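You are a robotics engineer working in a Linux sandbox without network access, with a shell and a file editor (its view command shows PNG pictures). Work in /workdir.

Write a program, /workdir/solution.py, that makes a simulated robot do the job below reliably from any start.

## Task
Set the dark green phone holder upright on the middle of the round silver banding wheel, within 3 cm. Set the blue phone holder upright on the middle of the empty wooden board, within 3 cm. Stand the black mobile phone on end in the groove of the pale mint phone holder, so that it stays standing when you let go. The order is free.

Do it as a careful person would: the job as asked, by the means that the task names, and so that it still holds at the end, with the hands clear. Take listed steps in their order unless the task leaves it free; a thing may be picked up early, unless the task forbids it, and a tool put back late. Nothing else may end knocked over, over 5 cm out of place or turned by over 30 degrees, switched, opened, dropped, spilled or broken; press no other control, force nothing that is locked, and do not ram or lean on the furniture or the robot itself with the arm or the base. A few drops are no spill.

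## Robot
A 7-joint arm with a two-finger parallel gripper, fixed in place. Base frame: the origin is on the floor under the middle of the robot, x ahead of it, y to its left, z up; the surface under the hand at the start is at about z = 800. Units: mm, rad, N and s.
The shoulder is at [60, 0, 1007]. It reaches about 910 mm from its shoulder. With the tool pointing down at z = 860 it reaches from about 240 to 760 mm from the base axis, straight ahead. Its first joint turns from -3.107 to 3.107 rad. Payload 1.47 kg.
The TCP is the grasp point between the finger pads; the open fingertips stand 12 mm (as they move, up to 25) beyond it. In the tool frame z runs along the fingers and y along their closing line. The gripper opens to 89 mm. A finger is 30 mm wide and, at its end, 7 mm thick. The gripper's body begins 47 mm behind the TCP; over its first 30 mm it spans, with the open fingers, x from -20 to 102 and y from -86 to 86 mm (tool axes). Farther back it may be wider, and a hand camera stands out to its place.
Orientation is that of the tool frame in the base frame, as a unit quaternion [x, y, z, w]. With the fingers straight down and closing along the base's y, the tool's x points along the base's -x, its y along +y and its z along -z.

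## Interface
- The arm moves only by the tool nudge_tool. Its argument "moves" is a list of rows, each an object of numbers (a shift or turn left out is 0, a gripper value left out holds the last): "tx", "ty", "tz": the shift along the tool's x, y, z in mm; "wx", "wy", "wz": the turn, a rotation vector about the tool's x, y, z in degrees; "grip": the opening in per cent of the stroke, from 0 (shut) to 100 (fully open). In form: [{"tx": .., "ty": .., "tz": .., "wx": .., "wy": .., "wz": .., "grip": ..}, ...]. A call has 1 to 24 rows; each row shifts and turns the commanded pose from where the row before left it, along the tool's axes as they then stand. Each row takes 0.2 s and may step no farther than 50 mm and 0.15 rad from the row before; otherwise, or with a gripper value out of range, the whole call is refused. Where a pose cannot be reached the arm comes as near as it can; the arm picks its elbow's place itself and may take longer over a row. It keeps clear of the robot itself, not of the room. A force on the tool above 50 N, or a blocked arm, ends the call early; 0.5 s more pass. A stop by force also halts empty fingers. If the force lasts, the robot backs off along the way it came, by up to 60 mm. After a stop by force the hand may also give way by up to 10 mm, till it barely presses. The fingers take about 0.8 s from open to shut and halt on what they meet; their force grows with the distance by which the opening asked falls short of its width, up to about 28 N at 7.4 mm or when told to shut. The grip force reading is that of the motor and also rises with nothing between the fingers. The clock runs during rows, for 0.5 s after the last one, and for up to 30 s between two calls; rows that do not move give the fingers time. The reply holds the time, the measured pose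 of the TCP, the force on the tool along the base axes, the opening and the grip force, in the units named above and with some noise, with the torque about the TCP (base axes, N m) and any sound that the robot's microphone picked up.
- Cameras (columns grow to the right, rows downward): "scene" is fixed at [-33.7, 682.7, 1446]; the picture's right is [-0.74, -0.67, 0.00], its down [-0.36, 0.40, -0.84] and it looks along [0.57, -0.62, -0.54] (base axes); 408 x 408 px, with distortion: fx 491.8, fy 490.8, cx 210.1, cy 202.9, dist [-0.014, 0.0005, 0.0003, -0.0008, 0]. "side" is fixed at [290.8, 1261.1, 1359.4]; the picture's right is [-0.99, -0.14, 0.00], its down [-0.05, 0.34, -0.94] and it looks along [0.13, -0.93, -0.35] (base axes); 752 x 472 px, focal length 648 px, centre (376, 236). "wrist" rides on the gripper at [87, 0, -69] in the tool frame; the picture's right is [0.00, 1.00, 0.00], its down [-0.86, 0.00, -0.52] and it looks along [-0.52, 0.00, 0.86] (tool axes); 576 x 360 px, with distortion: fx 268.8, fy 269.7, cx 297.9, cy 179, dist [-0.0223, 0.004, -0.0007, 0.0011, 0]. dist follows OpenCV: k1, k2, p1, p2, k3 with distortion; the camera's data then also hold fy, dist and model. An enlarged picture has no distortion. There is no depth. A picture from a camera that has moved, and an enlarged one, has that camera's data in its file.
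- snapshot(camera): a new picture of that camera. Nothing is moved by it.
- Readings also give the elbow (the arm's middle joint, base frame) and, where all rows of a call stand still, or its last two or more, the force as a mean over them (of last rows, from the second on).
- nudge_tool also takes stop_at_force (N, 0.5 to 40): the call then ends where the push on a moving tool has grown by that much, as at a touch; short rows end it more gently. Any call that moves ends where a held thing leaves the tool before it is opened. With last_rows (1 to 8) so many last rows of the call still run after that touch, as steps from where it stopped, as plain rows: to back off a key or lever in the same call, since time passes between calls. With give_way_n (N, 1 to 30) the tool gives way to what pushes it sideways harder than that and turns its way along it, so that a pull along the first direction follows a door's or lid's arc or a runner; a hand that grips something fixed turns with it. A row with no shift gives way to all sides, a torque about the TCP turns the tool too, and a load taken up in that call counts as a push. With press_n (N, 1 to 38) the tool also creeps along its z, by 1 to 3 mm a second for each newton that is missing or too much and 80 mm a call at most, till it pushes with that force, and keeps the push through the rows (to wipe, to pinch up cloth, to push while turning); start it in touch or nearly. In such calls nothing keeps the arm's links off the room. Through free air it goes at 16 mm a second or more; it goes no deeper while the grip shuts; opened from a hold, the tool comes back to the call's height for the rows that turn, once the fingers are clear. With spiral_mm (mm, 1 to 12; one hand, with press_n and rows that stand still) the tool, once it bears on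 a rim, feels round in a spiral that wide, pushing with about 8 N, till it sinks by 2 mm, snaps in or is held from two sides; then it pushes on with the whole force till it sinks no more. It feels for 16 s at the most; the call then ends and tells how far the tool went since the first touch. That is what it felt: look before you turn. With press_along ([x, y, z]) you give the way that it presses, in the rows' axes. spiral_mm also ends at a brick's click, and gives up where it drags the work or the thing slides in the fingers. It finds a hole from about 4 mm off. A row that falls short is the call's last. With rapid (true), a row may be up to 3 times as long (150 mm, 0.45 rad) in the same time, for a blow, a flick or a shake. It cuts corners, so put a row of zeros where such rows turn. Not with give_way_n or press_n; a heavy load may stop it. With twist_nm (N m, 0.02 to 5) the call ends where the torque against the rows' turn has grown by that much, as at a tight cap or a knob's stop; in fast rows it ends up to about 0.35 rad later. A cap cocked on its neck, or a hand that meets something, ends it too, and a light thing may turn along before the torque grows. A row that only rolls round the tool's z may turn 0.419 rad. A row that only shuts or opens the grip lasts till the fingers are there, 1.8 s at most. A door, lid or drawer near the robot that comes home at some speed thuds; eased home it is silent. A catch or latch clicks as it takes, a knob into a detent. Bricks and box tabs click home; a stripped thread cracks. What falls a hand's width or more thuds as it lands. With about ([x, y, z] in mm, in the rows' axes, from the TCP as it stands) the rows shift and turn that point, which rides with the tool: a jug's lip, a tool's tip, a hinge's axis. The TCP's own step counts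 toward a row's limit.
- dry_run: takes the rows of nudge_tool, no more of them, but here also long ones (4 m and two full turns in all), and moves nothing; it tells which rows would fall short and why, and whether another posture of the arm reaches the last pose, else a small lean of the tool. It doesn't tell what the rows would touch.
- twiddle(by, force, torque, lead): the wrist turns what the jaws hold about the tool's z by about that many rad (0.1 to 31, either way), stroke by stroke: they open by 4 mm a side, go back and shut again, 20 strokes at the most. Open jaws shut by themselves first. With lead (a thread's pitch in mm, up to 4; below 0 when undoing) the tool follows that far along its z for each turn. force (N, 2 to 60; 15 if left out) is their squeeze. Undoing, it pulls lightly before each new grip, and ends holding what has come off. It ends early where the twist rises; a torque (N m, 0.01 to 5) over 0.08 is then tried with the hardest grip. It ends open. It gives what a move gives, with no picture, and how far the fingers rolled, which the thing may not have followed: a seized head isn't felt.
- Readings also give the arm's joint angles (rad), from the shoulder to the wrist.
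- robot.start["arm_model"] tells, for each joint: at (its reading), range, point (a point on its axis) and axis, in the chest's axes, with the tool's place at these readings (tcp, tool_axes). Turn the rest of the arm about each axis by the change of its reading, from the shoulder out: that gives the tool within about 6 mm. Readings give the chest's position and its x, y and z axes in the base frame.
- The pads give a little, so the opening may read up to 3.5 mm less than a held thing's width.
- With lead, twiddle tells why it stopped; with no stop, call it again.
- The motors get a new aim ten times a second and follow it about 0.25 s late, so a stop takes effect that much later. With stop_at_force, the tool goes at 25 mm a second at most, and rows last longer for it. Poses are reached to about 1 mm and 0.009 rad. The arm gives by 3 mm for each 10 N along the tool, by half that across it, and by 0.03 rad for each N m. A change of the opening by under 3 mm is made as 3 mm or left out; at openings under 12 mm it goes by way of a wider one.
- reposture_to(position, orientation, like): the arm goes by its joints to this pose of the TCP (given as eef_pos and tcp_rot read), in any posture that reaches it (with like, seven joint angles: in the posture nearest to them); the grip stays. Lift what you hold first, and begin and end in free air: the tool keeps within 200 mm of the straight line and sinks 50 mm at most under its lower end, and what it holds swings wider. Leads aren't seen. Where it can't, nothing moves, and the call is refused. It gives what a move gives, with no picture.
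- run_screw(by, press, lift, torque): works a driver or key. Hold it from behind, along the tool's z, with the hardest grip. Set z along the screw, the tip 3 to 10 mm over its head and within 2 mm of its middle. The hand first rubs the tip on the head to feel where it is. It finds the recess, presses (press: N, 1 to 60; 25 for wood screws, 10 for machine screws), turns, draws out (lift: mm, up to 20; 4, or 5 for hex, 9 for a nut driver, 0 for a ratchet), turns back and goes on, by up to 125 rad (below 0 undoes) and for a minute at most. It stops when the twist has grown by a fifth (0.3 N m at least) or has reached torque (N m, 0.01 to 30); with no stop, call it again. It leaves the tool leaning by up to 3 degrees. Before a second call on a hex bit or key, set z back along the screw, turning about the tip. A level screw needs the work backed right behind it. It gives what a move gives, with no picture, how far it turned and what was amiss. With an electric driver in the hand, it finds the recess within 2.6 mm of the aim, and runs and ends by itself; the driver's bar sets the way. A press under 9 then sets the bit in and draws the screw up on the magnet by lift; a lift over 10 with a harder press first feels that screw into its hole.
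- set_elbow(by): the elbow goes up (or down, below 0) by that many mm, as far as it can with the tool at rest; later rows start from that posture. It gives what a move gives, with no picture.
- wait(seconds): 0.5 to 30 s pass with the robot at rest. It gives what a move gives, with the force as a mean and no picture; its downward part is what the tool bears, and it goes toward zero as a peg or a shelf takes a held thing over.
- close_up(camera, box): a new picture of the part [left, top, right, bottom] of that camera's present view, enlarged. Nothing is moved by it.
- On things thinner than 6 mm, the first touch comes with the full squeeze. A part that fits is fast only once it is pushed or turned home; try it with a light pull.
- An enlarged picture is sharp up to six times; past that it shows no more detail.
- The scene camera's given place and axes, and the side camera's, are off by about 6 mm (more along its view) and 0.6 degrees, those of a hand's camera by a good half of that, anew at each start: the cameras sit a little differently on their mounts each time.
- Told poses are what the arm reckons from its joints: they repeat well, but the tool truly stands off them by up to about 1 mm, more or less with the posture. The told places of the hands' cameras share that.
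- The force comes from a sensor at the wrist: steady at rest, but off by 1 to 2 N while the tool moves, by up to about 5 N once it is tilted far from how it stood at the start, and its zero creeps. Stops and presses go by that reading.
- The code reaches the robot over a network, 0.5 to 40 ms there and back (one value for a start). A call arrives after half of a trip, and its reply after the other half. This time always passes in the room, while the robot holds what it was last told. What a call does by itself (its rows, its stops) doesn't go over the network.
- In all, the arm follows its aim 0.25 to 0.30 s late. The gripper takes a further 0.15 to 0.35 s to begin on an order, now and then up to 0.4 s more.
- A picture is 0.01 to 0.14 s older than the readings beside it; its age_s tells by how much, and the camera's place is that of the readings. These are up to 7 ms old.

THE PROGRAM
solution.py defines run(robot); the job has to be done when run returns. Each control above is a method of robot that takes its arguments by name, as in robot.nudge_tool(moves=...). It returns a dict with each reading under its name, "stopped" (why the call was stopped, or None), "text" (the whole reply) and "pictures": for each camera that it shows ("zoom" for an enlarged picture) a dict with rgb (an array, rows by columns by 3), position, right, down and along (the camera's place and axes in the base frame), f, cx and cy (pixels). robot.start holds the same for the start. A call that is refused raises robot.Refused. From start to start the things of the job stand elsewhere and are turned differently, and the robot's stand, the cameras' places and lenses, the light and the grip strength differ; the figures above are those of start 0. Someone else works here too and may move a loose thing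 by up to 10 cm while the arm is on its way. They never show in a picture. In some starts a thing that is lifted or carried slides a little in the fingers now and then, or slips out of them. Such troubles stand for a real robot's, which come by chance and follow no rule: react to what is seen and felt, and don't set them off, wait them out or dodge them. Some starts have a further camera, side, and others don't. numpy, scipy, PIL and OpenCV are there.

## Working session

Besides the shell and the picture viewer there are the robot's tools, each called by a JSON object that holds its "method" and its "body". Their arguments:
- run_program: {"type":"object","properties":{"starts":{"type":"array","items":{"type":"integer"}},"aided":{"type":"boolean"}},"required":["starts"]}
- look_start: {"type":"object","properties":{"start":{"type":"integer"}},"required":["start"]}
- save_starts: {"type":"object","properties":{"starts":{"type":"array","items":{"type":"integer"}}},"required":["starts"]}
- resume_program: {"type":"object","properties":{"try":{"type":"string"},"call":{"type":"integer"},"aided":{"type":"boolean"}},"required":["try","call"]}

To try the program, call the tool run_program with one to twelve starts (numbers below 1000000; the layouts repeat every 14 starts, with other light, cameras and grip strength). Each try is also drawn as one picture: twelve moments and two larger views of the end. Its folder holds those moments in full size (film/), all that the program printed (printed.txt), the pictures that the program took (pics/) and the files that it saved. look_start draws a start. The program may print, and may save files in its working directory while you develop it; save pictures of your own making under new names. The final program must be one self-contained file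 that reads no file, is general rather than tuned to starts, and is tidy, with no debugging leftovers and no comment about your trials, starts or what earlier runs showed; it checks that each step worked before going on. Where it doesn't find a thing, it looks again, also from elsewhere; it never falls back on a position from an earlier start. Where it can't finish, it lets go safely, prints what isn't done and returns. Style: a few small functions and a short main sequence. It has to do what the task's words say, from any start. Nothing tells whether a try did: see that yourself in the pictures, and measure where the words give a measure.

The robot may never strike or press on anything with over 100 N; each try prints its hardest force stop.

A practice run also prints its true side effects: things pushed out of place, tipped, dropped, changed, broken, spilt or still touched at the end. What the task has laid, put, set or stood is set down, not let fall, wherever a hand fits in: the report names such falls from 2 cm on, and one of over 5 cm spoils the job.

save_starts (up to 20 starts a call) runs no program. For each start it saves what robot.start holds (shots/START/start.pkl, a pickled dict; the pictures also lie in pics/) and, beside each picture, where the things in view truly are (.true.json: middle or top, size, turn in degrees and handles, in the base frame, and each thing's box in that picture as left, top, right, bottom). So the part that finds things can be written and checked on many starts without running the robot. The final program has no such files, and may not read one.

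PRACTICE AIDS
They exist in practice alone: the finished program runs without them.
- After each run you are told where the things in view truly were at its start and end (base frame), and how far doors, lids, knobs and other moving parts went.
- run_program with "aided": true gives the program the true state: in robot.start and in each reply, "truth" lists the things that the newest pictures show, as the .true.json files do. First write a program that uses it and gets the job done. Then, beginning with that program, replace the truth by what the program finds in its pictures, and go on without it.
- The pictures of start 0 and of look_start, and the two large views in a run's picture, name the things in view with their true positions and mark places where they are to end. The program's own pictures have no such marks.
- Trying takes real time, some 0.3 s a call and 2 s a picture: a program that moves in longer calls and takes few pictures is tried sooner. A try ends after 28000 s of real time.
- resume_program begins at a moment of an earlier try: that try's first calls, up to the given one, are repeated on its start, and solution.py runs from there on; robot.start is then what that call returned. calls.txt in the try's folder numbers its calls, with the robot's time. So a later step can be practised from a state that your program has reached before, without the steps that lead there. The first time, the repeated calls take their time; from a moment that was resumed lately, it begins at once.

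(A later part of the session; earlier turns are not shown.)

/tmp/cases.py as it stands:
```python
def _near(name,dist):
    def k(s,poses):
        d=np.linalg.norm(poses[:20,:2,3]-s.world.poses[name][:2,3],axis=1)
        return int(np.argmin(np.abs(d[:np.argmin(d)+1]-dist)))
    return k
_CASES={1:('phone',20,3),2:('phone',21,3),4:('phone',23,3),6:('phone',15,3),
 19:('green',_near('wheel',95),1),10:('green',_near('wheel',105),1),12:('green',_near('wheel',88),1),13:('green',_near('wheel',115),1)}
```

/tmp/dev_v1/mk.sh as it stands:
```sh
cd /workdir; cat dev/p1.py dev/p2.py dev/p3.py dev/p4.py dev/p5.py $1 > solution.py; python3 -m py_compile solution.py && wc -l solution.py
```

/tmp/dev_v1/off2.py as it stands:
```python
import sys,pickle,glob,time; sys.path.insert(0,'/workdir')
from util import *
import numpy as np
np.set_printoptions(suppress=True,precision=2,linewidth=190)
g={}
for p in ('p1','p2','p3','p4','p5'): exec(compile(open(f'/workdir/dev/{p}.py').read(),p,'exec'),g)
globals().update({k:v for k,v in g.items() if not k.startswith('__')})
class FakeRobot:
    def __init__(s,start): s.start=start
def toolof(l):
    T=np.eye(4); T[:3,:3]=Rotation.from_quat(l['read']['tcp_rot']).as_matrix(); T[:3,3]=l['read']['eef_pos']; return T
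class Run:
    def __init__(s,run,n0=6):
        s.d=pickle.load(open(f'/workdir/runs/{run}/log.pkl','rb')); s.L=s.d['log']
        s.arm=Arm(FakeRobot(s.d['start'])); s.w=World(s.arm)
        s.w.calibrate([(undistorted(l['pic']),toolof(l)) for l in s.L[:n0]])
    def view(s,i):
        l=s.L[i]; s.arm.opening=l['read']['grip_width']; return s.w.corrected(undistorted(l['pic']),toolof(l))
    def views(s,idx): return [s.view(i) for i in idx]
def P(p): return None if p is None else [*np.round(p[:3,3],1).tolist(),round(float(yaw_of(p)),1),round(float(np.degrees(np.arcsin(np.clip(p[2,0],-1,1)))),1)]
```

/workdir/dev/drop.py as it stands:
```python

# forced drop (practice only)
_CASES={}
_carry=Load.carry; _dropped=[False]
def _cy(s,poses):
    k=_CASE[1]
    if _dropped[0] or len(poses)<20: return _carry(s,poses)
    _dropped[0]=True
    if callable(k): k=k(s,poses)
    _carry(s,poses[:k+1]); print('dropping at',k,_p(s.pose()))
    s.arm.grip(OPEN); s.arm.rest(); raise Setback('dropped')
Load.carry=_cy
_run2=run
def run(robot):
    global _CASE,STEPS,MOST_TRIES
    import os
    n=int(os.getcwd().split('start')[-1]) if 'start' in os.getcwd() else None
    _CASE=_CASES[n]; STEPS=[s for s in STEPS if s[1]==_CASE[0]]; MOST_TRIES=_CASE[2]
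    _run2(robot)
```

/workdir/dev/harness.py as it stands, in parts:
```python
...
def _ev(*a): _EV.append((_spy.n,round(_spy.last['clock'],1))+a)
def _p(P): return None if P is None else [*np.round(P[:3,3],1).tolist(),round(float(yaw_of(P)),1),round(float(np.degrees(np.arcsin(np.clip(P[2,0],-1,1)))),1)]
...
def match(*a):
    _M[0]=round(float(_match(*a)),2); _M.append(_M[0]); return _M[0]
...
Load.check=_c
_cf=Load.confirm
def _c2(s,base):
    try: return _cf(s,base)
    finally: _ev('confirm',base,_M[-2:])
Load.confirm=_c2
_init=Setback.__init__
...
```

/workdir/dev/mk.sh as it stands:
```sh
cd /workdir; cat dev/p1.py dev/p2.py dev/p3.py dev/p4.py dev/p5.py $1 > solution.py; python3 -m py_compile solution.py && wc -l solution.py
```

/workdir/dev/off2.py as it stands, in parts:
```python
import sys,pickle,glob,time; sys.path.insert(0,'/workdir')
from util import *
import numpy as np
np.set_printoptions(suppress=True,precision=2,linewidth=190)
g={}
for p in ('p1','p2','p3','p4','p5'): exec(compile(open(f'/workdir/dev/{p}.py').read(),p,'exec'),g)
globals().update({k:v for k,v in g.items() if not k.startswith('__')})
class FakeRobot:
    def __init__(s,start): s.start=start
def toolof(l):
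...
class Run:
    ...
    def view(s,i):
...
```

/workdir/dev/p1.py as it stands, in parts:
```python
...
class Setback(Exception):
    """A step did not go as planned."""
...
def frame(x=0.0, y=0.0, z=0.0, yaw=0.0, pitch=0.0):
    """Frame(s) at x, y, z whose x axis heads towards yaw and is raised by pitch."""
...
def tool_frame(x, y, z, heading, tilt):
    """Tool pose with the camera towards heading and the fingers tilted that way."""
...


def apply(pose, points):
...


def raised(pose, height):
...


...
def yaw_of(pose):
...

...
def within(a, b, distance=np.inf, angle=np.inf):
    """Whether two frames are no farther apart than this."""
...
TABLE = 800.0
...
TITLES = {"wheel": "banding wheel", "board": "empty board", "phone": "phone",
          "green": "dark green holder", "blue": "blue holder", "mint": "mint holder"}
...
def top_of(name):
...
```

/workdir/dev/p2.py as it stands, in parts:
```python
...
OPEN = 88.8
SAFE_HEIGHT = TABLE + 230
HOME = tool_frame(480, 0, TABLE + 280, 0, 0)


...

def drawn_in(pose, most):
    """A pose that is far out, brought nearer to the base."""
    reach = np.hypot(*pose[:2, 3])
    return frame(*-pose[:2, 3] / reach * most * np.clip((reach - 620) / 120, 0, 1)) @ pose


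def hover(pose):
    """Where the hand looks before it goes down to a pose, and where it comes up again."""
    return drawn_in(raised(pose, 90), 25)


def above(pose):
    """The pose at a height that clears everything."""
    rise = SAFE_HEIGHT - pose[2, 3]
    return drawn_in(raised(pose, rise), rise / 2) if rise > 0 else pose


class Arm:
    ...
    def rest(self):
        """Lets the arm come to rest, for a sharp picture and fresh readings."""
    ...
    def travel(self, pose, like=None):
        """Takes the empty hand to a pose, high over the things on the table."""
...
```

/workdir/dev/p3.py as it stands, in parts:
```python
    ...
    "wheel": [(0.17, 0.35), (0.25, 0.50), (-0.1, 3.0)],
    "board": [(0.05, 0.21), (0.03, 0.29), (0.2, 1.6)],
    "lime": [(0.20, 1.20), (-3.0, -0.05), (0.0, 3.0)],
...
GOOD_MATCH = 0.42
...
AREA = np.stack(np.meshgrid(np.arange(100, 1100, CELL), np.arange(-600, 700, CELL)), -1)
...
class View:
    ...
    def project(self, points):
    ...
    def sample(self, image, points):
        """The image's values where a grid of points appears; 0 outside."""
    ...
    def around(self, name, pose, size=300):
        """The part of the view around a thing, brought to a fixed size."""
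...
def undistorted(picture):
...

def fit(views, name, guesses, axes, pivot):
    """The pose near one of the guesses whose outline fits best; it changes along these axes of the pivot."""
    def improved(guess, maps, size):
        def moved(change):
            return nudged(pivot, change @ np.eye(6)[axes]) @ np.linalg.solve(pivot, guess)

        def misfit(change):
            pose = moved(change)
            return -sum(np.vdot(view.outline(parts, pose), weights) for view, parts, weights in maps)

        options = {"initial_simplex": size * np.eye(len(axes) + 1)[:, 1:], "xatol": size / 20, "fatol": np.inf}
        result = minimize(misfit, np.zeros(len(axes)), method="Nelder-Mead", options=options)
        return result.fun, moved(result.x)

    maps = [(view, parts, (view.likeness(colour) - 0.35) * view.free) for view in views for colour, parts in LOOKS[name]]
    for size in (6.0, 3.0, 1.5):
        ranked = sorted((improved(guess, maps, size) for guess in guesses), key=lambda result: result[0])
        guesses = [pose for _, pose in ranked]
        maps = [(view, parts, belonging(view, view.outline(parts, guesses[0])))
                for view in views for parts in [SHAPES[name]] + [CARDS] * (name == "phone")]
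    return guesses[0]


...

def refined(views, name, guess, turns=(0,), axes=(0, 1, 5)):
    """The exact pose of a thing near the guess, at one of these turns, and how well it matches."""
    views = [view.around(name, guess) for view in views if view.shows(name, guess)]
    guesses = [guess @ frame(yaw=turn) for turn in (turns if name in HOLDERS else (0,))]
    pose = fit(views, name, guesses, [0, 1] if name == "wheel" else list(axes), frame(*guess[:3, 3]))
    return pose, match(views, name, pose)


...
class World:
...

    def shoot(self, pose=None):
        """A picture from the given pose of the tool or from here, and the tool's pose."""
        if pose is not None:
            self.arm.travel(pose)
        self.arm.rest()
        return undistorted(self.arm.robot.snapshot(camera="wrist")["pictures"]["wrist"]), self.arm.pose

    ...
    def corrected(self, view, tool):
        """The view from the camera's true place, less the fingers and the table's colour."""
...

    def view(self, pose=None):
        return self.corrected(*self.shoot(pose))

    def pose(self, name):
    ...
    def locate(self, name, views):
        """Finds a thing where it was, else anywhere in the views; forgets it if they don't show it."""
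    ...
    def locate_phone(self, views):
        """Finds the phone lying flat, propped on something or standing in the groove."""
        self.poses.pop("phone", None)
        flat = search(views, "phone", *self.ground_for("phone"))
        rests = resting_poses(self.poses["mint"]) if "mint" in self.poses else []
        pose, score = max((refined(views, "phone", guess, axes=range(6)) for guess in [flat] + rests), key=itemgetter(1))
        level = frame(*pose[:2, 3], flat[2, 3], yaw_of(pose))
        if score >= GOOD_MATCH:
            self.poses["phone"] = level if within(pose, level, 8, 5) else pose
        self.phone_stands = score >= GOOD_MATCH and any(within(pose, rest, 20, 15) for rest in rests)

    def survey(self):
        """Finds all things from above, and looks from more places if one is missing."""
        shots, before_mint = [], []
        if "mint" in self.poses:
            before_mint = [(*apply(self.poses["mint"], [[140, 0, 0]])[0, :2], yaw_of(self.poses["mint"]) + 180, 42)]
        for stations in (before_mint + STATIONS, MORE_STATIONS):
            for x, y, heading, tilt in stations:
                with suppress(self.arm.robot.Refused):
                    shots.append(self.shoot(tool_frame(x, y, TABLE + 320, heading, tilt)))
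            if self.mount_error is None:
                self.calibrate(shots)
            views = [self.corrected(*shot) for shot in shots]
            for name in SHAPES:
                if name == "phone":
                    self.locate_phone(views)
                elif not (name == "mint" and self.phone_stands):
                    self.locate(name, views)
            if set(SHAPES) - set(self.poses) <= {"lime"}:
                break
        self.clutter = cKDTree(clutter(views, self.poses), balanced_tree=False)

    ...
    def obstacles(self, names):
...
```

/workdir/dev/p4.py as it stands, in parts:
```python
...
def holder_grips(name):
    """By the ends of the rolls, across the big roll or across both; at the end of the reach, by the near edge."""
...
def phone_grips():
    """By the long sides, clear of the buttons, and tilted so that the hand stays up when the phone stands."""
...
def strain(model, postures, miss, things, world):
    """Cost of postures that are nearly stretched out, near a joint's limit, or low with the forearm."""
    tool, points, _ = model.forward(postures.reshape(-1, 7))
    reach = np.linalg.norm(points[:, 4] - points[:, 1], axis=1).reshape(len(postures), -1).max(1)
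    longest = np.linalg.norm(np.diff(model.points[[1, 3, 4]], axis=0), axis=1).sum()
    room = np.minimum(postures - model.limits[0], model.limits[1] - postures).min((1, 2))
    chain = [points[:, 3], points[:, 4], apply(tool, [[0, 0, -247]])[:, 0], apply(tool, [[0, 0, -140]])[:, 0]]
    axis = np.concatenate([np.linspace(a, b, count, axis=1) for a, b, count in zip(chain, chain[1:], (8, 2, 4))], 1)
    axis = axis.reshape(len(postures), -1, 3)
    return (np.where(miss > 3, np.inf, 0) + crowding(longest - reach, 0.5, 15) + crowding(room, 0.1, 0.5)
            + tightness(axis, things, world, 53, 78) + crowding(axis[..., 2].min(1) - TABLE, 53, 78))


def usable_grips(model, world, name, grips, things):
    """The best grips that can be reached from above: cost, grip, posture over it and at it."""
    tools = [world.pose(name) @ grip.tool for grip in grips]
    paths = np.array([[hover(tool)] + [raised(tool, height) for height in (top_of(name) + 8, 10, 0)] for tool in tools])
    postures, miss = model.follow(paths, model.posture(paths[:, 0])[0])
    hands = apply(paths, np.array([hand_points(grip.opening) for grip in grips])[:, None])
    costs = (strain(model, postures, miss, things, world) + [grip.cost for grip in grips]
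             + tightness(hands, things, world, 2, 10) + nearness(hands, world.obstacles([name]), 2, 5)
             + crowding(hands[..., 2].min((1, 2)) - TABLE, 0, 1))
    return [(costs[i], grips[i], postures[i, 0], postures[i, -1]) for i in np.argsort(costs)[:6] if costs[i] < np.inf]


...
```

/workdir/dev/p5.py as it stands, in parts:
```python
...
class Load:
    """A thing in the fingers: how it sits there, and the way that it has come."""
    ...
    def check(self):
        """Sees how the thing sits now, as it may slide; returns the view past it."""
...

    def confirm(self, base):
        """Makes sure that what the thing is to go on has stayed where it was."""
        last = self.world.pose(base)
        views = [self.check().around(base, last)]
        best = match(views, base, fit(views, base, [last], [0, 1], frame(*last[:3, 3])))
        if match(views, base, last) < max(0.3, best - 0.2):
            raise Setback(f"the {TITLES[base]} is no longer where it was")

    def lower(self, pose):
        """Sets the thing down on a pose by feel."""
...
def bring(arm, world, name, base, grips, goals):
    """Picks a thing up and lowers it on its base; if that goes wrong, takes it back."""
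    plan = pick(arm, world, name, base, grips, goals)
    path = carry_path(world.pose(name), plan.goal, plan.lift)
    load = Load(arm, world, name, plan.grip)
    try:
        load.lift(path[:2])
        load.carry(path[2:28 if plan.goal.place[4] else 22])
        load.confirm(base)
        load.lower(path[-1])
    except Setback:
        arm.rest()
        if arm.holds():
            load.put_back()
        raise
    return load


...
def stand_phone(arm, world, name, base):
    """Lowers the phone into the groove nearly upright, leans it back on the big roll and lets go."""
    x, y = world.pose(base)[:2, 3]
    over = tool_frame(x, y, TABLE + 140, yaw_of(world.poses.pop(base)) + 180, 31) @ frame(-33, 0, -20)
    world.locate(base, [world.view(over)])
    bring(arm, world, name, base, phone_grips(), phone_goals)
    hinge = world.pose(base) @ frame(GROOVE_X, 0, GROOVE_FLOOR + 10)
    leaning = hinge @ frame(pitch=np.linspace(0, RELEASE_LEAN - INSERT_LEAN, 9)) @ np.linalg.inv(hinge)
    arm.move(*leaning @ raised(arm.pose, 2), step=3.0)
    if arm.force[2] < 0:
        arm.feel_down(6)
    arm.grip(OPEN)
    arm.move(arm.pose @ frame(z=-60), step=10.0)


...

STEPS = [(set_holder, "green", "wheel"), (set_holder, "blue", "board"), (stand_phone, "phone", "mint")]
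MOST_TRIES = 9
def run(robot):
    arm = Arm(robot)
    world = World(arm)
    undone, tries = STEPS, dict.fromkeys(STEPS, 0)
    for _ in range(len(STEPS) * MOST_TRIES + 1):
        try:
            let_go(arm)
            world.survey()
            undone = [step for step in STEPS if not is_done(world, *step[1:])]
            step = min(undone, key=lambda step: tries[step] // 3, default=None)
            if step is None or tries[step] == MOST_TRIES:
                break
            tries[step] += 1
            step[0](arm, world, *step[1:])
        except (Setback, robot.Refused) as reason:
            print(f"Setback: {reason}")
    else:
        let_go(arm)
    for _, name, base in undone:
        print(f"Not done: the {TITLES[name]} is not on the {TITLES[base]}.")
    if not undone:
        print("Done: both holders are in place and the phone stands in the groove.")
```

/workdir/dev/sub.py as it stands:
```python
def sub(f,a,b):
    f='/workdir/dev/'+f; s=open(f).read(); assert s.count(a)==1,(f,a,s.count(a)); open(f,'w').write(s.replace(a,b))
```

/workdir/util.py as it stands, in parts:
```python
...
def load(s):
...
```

{"method": "save_starts", "body": {"starts": [220,221,222,223,224,225,226,227,228,229,230,231,232,233,234,235,236,237,238,239]}}

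```text
shots/220: start.pkl, pics/000_scene.true.json, pics/000_wrist.true.json, pics/000_side.true.json
shots/221: start.pkl, pics/000_scene.true.json, pics/000_wrist.true.json, pics/000_side.true.json
shots/222: start.pkl, pics/000_scene.true.json, pics/000_wrist.true.json, pics/000_side.true.json
shots/223: start.pkl, pics/000_scene.true.json, pics/000_wrist.true.json, pics/000_side.true.json
shots/224: start.pkl, pics/000_scene.true.json, pics/000_wrist.true.json, pics/000_side.true.json
shots/225: start.pkl, pics/000_scene.true.json, pics/000_wrist.true.json, pics/000_side.true.json
shots/226: start.pkl, pics/000_scene.true.json, pics/000_wrist.true.json, pics/000_side.true.json
shots/227: start.pkl, pics/000_scene.true.json, pics/000_wrist.true.json, pics/000_side.true.json
shots/228: start.pkl, pics/000_scene.true.json, pics/000_wrist.true.json, pics/000_side.true.json
shots/229: start.pkl, pics/000_scene.true.json, pics/000_wrist.true.json, pics/000_side.true.json
shots/230: start.pkl, pics/000_scene.true.json, pics/000_wrist.true.json, pics/000_side.true.json
shots/231: start.pkl, pics/000_scene.true.json, pics/000_wrist.true.json, pics/000_side.true.json
shots/232: start.pkl, pics/000_scene.true.json, pics/000_wrist.true.json, pics/000_side.true.json
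shots/233: start.pkl, pics/000_scene.true.json, pics/000_wrist.true.json, pics/000_side.true.json
shots/234: start.pkl, pics/000_scene.true.json, pics/000_wrist.true.json, pics/000_side.true.json
shots/235: start.pkl, pics/000_scene.true.json, pics/000_wrist.true.json, pics/000_side.true.json
shots/236: start.pkl, pics/000_scene.true.json, pics/000_wrist.true.json, pics/000_side.true.json
shots/237: start.pkl, pics/000_scene.true.json, pics/000_wrist.true.json, pics/000_side.true.json
shots/238: start.pkl, pics/000_scene.true.json, pics/000_wrist.true.json, pics/000_side.true.json
shots/239: start.pkl, pics/000_scene.true.json, pics/000_wrist.true.json, pics/000_side.true.json
```

{"method": "save_starts", "body": {"starts": [240,241,242,243,244,245,246,247,248,249,250,251,252,253,254,255,256,257,258,259]}}

```text
shots/240: start.pkl, pics/000_scene.true.json, pics/000_wrist.true.json, pics/000_side.true.json
shots/241: start.pkl, pics/000_scene.true.json, pics/000_wrist.true.json, pics/000_side.true.json
shots/242: start.pkl, pics/000_scene.true.json, pics/000_wrist.true.json, pics/000_side.true.json
shots/243: start.pkl, pics/000_scene.true.json, pics/000_wrist.true.json, pics/000_side.true.json
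shots/244: start.pkl, pics/000_scene.true.json, pics/000_wrist.true.json, pics/000_side.true.json
shots/245: start.pkl, pics/000_scene.true.json, pics/000_wrist.true.json, pics/000_side.true.json
shots/246: start.pkl, pics/000_scene.true.json, pics/000_wrist.true.json, pics/000_side.true.json
shots/247: start.pkl, pics/000_scene.true.json, pics/000_wrist.true.json, pics/000_side.true.json
shots/248: start.pkl, pics/000_scene.true.json, pics/000_wrist.true.json, pics/000_side.true.json
shots/249: start.pkl, pics/000_scene.true.json, pics/000_wrist.true.json, pics/000_side.true.json
shots/250: start.pkl, pics/000_scene.true.json, pics/000_wrist.true.json, pics/000_side.true.json
shots/251: start.pkl, pics/000_scene.true.json, pics/000_wrist.true.json, pics/000_side.true.json
shots/252: start.pkl, pics/000_scene.true.json, pics/000_wrist.true.json, pics/000_side.true.json
shots/253: start.pkl, pics/000_scene.true.json, pics/000_wrist.true.json, pics/000_side.true.json
shots/254: start.pkl, pics/000_scene.true.json, pics/000_wrist.true.json, pics/000_side.true.json
shots/255: start.pkl, pics/000_scene.true.json, pics/000_wrist.true.json, pics/000_side.true.json
shots/256: start.pkl, pics/000_scene.true.json, pics/000_wrist.true.json, pics/000_side.true.json
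shots/257: start.pkl, pics/000_scene.true.json, pics/000_wrist.true.json, pics/000_side.true.json
shots/258: start.pkl, pics/000_scene.true.json, pics/000_wrist.true.json, pics/000_side.true.json
shots/259: start.pkl, pics/000_scene.true.json, pics/000_wrist.true.json, pics/000_side.true.json
```

{"method": "save_starts", "body": {"starts": [260,261,262,263,264,265,266,267,268,269,270,271,272,273,274,275,276,277,278,279]}}

```text
shots/260: start.pkl, pics/000_scene.true.json, pics/000_wrist.true.json, pics/000_side.true.json
shots/261: start.pkl, pics/000_scene.true.json, pics/000_wrist.true.json, pics/000_side.true.json
shots/262: start.pkl, pics/000_scene.true.json, pics/000_wrist.true.json, pics/000_side.true.json
shots/263: start.pkl, pics/000_scene.true.json, pics/000_wrist.true.json, pics/000_side.true.json
shots/264: start.pkl, pics/000_scene.true.json, pics/000_wrist.true.json, pics/000_side.true.json
shots/265: start.pkl, pics/000_scene.true.json, pics/000_wrist.true.json, pics/000_side.true.json
shots/266: start.pkl, pics/000_scene.true.json, pics/000_wrist.true.json, pics/000_side.true.json
shots/267: start.pkl, pics/000_scene.true.json, pics/000_wrist.true.json, pics/000_side.true.json
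shots/268: start.pkl, pics/000_scene.true.json, pics/000_wrist.true.json, pics/000_side.true.json
shots/269: start.pkl, pics/000_scene.true.json, pics/000_wrist.true.json, pics/000_side.true.json
shots/270: start.pkl, pics/000_scene.true.json, pics/000_wrist.true.json, pics/000_side.true.json
shots/271: start.pkl, pics/000_scene.true.json, pics/000_wrist.true.json, pics/000_side.true.json
shots/272: start.pkl, pics/000_scene.true.json, pics/000_wrist.true.json, pics/000_side.true.json
shots/273: start.pkl, pics/000_scene.true.json, pics/000_wrist.true.json, pics/000_side.true.json
shots/274: start.pkl, pics/000_scene.true.json, pics/000_wrist.true.json, pics/000_side.true.json
shots/275: start.pkl, pics/000_scene.true.json, pics/000_wrist.true.json, pics/000_side.true.json
shots/276: start.pkl, pics/000_scene.true.json, pics/000_wrist.true.json, pics/000_side.true.json
shots/277: start.pkl, pics/000_scene.true.json, pics/000_wrist.true.json, pics/000_side.true.json
shots/278: start.pkl, pics/000_scene.true.json, pics/000_wrist.true.json, pics/000_side.true.json
shots/279: start.pkl, pics/000_scene.true.json, pics/000_wrist.true.json, pics/000_side.true.json
```

```bash
cd /workdir; cat > /tmp/a.py <<'EOF'
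import sys; sys.path.insert(0,'/workdir/dev')
from off2 import *
R=[]
for s in list(range(20))+list(range(200,280)):
    d=pickle.load(open(f'shots/{s}/start.pkl','rb')); p=d['pictures']['wrist']; v=undistorted(p)
    pts=np.dstack([AREA,np.full(AREA.shape[:2],800.)]); ok=(v.sample(v.free,pts)>.99)&(AREA[...,0]>200)
    px=v.project(pts); ok&=px[...,1]<215
    c=v.sample(v.colours,pts)[ok]
    c=c[c[:,2]<np.percentile(c[:,2],15)+.35] if len(c) else np.zeros((1,3))
    g=np.float32(p['rgb'][...,1]); noise=np.median(np.abs(cv2.Laplacian(g,-1)))
    R.append([s,s%14,*np.median(c,0),noise,len(c),np.hypot(*d['eef_pos'][:2]),p['f']])
R=np.array(R)
for L in range(14):
    m=R[:,1]==L; R[m,4]-=np.median(R[m,4])
for k,n in ((2,'g-r'),(3,'b-g'),(4,'bright'),(5,'noise'),(8,'f')):
    o=np.argsort(R[:,k]); print(n,'sd %.3f'%R[:,k].std(),[(int(R[i,0]),round(R[i,k],2)) for i in list(o[:4])+list(o[-4:])])
EOF
python3 /tmp/a.py | sed 's/np.float64//g'; python3 - <<'EOF'
import glob,re,collections
M=collections.defaultdict(list)
for d in glob.glob('/workdir/runs/00[678]_*'):
    for l in open(d+'/events.txt'):
        w=l.split()
        if len(w)>4 and w[2]=='locate' and 'None' not in l: M[w[3],'survey' if int(w[4])>1 else 'close'].append((float(w[-1]),d.split('start')[1]))
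        if len(w)>4 and w[2]=='check': M[w[3],'held'].append((float(w[-5]),d.split('start')[1]))
for k in sorted(M): print(k,sorted(M[k])[:5])
EOF
```

```text
g-r sd 0.045 [(227, (-0.46)), (15, (-0.42)), (222, (-0.4)), (14, (-0.4)), (241, (-0.24)), (277, (-0.24)), (273, (-0.23)), (2, (-0.1))]
b-g sd 0.061 [(231, (-0.67)), (257, (-0.66)), (248, (-0.64)), (222, (-0.64)), (273, (-0.41)), (206, (-0.41)), (258, (-0.41)), (277, (-0.39))]
bright sd 0.115 [(251, (-0.29)), (231, (-0.29)), (1, (-0.28)), (245, (-0.25)), (216, (0.22)), (243, (0.23)), (264, (0.24)), (274, (0.24))]
noise sd 1.100 [(14, (2.0)), (207, (2.0)), (201, (2.0)), (202, (2.0)), (222, (6.0)), (261, (6.0)), (248, (6.0)), (244, (6.0))]
f sd 0.000 [(0, (268.8)), (1, (268.8)), (2, (268.8)), (3, (268.8)), (276, (268.8)), (277, (268.8)), (278, (268.8)), (279, (268.8))]
('blue', 'close') [(0.75, '24'), (0.82, '21'), (0.82, '24'), (0.86, '22'), (0.87, '10')]
('blue', 'held') [(0.69, '10'), (0.71, '1'), (0.71, '1'), (0.72, '1'), (0.73, '1')]
('blue', 'survey') [(0.78, '12'), (0.78, '12'), (0.78, '12'), (0.78, '16'), (0.79, '16')]
('board', 'survey') [(0.72, '23'), (0.72, '24'), (0.72, '24'), (0.72, '24'), (0.73, '10')]
('green', 'close') [(0.6, '3'), (0.63, '25'), (0.64, '6'), (0.65, '25'), (0.66, '20')]
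('green', 'held') [(0.71, '10'), (0.71, '10'), (0.72, '10'), (0.73, '20'), (0.73, '20')]
('green', 'survey') [(0.58, '10'), (0.59, '10'), (0.62, '10'), (0.63, '18'), (0.63, '24')]
('lime', 'survey') [(0.67, '24'), (0.7, '4'), (0.71, '14'), (0.71, '14'), (0.71, '14')]
('mint', 'close') [(0.92, '23'), (0.93, '22'), (0.94, '1'), (0.94, '10'), (0.94, '16')]
('mint', 'survey') [(0.89, '23'), (0.89, '23'), (0.9, '2'), (0.9, '23'), (0.9, '5')]
('phone', 'close') [(0.76, '0'), (0.77, '3'), (0.78, '24'), (0.78, '25'), (0.78, '25')]
('phone', 'held') [(0.73, '2'), (0.74, '25'), (0.75, '14'), (0.76, '3'), (0.76, '4')]
('phone', 'survey') [(0.6, '24'), (0.77, '15'), (0.78, '15'), (0.79, '15'), (0.79, '20')]
('wheel', 'survey') [(0.57, '11'), (0.57, '11'), (0.58, '11'), (0.59, '25'), (0.59, '25')]
```

```bash
cd /workdir; python3 - <<'EOF'
import sys; sys.path.insert(0,'/workdir/dev')
from sub import sub
sub('p2.py','''def drawn_in(pose, most):
    """A pose that is far out, brought nearer to the base."""
    reach = np.hypot(*pose[:2, 3])
    return frame(*-pose[:2, 3] / reach * most * np.clip((reach - 620) / 120, 0, 1)) @ pose


def hover(pose):
    """Where the hand looks before it goes down to a pose, and where it comes up again."""
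    return drawn_in(raised(pose, 90), 25)


def above(pose):
    """The pose at a height that clears everything."""
    rise = SAFE_HEIGHT - pose[2, 3]
    return drawn_in(raised(pose, rise), rise / 2) if rise > 0 else pose
''','''def lifted(pose, height):
    """A tool pose raised, and drawn towards the base so far that the wrist stays in reach."""
    wrist = apply(pose, [WRIST])[0] - SHOULDER
    out, reach = np.hypot(*wrist[:2]), max(np.linalg.norm(wrist), EASY_REACH)
    excess = max(0, out - np.sqrt(max(0, reach ** 2 - (wrist[2] + height) ** 2)))
    return frame(*-wrist[:2] / out * excess, height) @ pose


def hover(pose):
    """Where the hand looks before it goes down to a pose, and where it comes up again."""
    return lifted(pose, 90)


def above(pose):
    """The pose at a height that clears everything."""
    return lifted(pose, SAFE_HEIGHT - pose[2, 3]) if pose[2, 3] < SAFE_HEIGHT else pose
''')
sub('p2.py','''SAFE_HEIGHT = TABLE + 230
''','''SAFE_HEIGHT = TABLE + 230
SHOULDER, WRIST, EASY_REACH = (60, 0, 1007), (0, 0, -247), 650
''')
sub('p4.py','apply(tool, [[0, 0, -247]])[:, 0]','apply(tool, [WRIST])[:, 0]')
sub('p4.py','''    paths = np.array([[hover(tool)] + [raised(tool, height) for height in (top_of(name) + 8, 10, 0)] for tool in tools])
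''','''    paths = np.array([[above(hover(tool)), hover(tool), *raised(tool, [top_of(name) + 8, 10, 0])] for tool in tools])
''')
sub('p3.py','''def fit(views, name, guesses, axes, pivot):
    """The pose near one of the guesses whose outline fits best; it changes along these axes of the pivot."""
''','''def fit(views, name, guesses, axes=None, pivot=None):
    """The pose near one of the guesses whose outline fits best.

    It changes along these axes of the pivot (shifts 0 to 2, turns 3 to 5), by default as on a table.
    """
    axes = axes or ([0, 1] if name == "wheel" else [0, 1, 5])
    pivot = frame(*guesses[0][:3, 3]) if pivot is None else pivot

''')
sub('p3.py','''def refined(views, name, guess, turns=(0,), axes=(0, 1, 5)):''','''def refined(views, name, guess, turns=(0,), axes=None):''')
sub('p3.py','''    pose = fit(views, name, guesses, [0, 1] if name == "wheel" else list(axes), frame(*guess[:3, 3]))
''','''    pose = fit(views, name, guesses, axes)
''')
sub('p3.py','axes=range(6))','axes=[0, 1, 2, 3, 4, 5])')
sub('p3.py','"board": [(0.05, 0.21),','"board": [(0.05, 0.26),')
sub('p3.py','''                elif not (name == "mint" and self.phone_stands):''','''                elif not (name == "mint" and self.phone_hides_mint()):''')
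sub('p3.py','''    def survey(self):
''','''    def phone_hides_mint(self):
        phone, mint = self.poses.get("phone"), self.poses.get("mint")
        return phone is not None and mint is not None and phone[2, 3] > TABLE + 12 and within(phone, mint, 120)

    def survey(self):
''')
sub('p5.py','''    def confirm(self, base):
        """Makes sure that what the thing is to go on has stayed where it was."""
        last = self.world.pose(base)
        views = [self.check().around(base, last)]
        best = match(views, base, fit(views, base, [last], [0, 1], frame(*last[:3, 3])))
        if match(views, base, last) < max(0.3, best - 0.2):
            raise Setback(f"the {TITLES[base]} is no longer where it was")
''','''    def aim(self, base):
        """Looks past the thing at what it is to go on; returns the small correction for its goal."""
        last = self.world.pose(base)
        views = [self.check().around(base, last)]
        pose = fit(views, base, [last])
        if match(views, base, pose) < GOOD_MATCH / 2 or not within(pose, last, 20, 20):
            raise Setback(f"the {TITLES[base]} is no longer where it was")
        self.world.poses[base] = pose
        return pose @ np.linalg.inv(last)
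''')
sub('p5.py','''        load.confirm(base)
        load.lower(path[-1])
''','''        load.lower(load.aim(base) @ path[-1])
''')
sub('p5.py','''    x, y = world.pose(base)[:2, 3]
    over = tool_frame(x, y, TABLE + 140, yaw_of(world.poses.pop(base)) + 180, 31) @ frame(-33, 0, -20)
    world.locate(base, [world.view(over)])
''','')
sub('p3.py','''    def view(self, pose=None):
        return self.corrected(*self.shoot(pose))
''','''    def view(self):
        return self.corrected(*self.shoot())
''')
sub('p3.py','''    def shoot(self, pose=None):
        """A picture from the given pose of the tool or from here, and the tool's pose."""
        if pose is not None:
            self.arm.travel(pose)
        self.arm.rest()
''','''    def shoot(self):
        """A picture from here, and the tool's pose."""
        self.arm.rest()
''')
sub('p3.py','''                    shots.append(self.shoot(tool_frame(x, y, TABLE + 320, heading, tilt)))
''','''                    self.arm.travel(tool_frame(x, y, TABLE + 320, heading, tilt))
                    shots.append(self.shoot())
''')
sub('p5.py','''STEPS = [(set_holder''','''def priority(world, name, base):
    """The phone comes last; of the holders, first the one that has not to be carried over other things."""
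    if name == "phone" or name not in world.poses or base not in world.poses:
        return 0
    way = np.linspace(world.poses[name][:3, 3], world.poses[base][:3, 3])
    return min(60, 1 + world.obstacles(set(world.poses) - {name, base}).query(way)[0].min())


STEPS = [(set_holder''')
sub('p5.py','key=lambda step: tries[step] // 3, default','key=lambda step: (tries[step] // 3, -priority(world, *step[1:])), default')
sub('harness.py','''_cf=Load.confirm
def _c2(s,base):
    try: return _cf(s,base)
    finally: _ev('confirm',base,_M[-2:])
Load.confirm=_c2''','''_cf=Load.aim
def _c2(s,base):
    was=_p(s.world.poses.get(base))
    try: return _cf(s,base)
    finally: _ev('confirm',base,was,_p(s.world.poses.get(base)),_M[0])
Load.aim=_c2''')
EOF
cat > /tmp/a.py <<'EOF'
import sys; sys.path.insert(0,'/workdir/dev')
from off2 import *
r=Run('008_start25'); w=r.w
w.clutter=cKDTree([[0,0,-1000.]]); far=cKDTree([[0,0,-1000.]])
for name,grips,rs in (('blue',holder_grips('blue'),[300,400,500,600,700,750]+list(range(800,980,15))),('phone',phone_grips(),[400,500,600]+list(range(700,940,20)))):
    print(name,list(rs))
    for yaw in range(0,181,15):
        row=''
        for rr in rs:
            w.poses={name:frame(rr*np.cos(.2),rr*np.sin(.2),800,yaw+11.5)}
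            u=usable_grips(r.arm.model,w,name,grips,far)
            row+=' %4.0f'%u[0][0] if u else '    -'
        print('%4d'%yaw,row)
NAMES={'green':'dark green phone holder','blue':'blue phone holder','phone':'mobile phone','board':'ware board/top','wheel':'banding wheel top/top'}
for s in range(14):
    d,t=load(s); w.poses={}
    for k,n in NAMES.items():
        c=t[n].get('centre',t[n].get('top')); w.poses[k]=frame(c[0],c[1],800,t[n]['yaw']+(90 if k=='phone' else 0))
    gg=t['mint phone holder groove/top']['top']; w.poses['mint']=frame(gg[0],gg[1]+8,800,-90); w.poses['lime']=frame(gg[0]+345,gg[1]-25,800,-171)
    print(s,[round(priority(w,*st[1:])) for st in STEPS],end='; ')
EOF
python3 /tmp/a.py
```

```text
blue [300, 400, 500, 600, 700, 750, 800, 815, 830, 845, 860, 875, 890, 905, 920, 935, 950, 965]
   0    19    1    0    0    0    0    3    3    6    6    6    6    8    8   10   12   15   47
  15    17    1    0    0    0    0    3    3    6    6    6    8    8    9   10   12   17   52
  30    11    1    0    0    0    0    3    3    6    6    7    8    9   10   13   18   56    -
  45    11    0    0    0    0    0    3    6    6    8    8   10   13   21   67    -    -    -
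  60     9    0    0    0    0    0    6    6    9   12   14   14   16   18   21   45   68    -
  75    10    0    0    0    0    0    9   10   12   12   12   14   14   16   18   21   45   60
  90    14    0    0    0    0    0    9    9   12   12   12   14   14   16   17   20   36   53
 105    10    0    0    0    0    0    9   10   12   12   12   14   14   16   18   21   43   58
 120     8    0    0    0    0    0    6    8   11   12   14   14   16   18   21   39   62    -
 135     9    0    0    0    0    0    6    6    8    8   10   14   21   38   73    -    -    -
 150     9    0    0    0    0    0    4    6    6    8    8   10   11   14   24   45   62    -
 165    16    0    0    0    0    0    3    6    6    6    8    8   10   11   14   25   45   54
 180    16    0    0    0    0    0    3    6    6    6    8    8    9   10   12   20   45   47
phone [400, 500, 600, 700, 720, 740, 760, 780, 800, 820, 840, 860, 880, 900, 920]
   0     4    4    4    4    4   20   24   24   24   24   24   24   24   24   24
  15     4    4    4    4    4   18   22   22   23   23   24   24   24   24   24
  30     4    4    4    4    4    9    9    9    9    9   12   19   24   24   27
  45     4    4    4    4    4    5    9    9    9   10   15   24   24   39    -
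  60     4    4    4    4    4    4    9    9    9   18   24   46    -    -    -
  75     4    4    4    4    4    4    9    9   29    -    -    -    -    -    -
  90     4    4    4    4    4    4    5    -    -    -    -    -    -    -    -
 105     5    4    4    4    4    4    4   13   41    -    -    -    -    -    -
 120     5    4    4    4    4    4    4    8   12   24   28    -    -    -    -
 135     6    4    4    4    4    4    4    4    9   13   24   24   28    -    -
 150     6    4    4    4    4    4    4    5    9   12   22   24   24   26   46
 165     9    9    9   17   17   18   18   18   21   22   23   24   24   24   27
 180     9    9    9   24   24   24   24   24   24   24   24   24   24   24   25
0 [60, 1, 0]; 1 [5, 60, 0]; 2 [60, 18, 0]; 3 [12, 56, 0]; 4 [2, 60, 0]; 5 [60, 60, 0]; 6 [60, 32, 0]; 7 [60, 29, 0]; 8 [60, 18, 0]; 9 [60, 2, 0]; 10 [60, 1, 0]; 11 [37, 1, 0]; 12 [1, 60, 0]; 13 [60, 1, 0]; 
```

```bash
cd /workdir; sed -i 's/^_CASES=.*/_CASES={1:("phone",20,3),2:("phone",21,3),6:("phone",15,3),9:("phone",22,3),13:("phone",24,3),4:("phone",13,3),/; s/^ 19:.*/ }/' /tmp/cases.py; cat /tmp/cases.py | tail -2; sh dev/mk.sh "dev/harness.py dev/drop.py /tmp/cases.py"; rm -rf runs/00[2-5]_* runs/009*
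```

```text
_CASES={1:("phone",20,3),2:("phone",21,3),6:("phone",15,3),9:("phone",22,3),13:("phone",24,3),4:("phone",13,3),
 }
1063 solution.py
```

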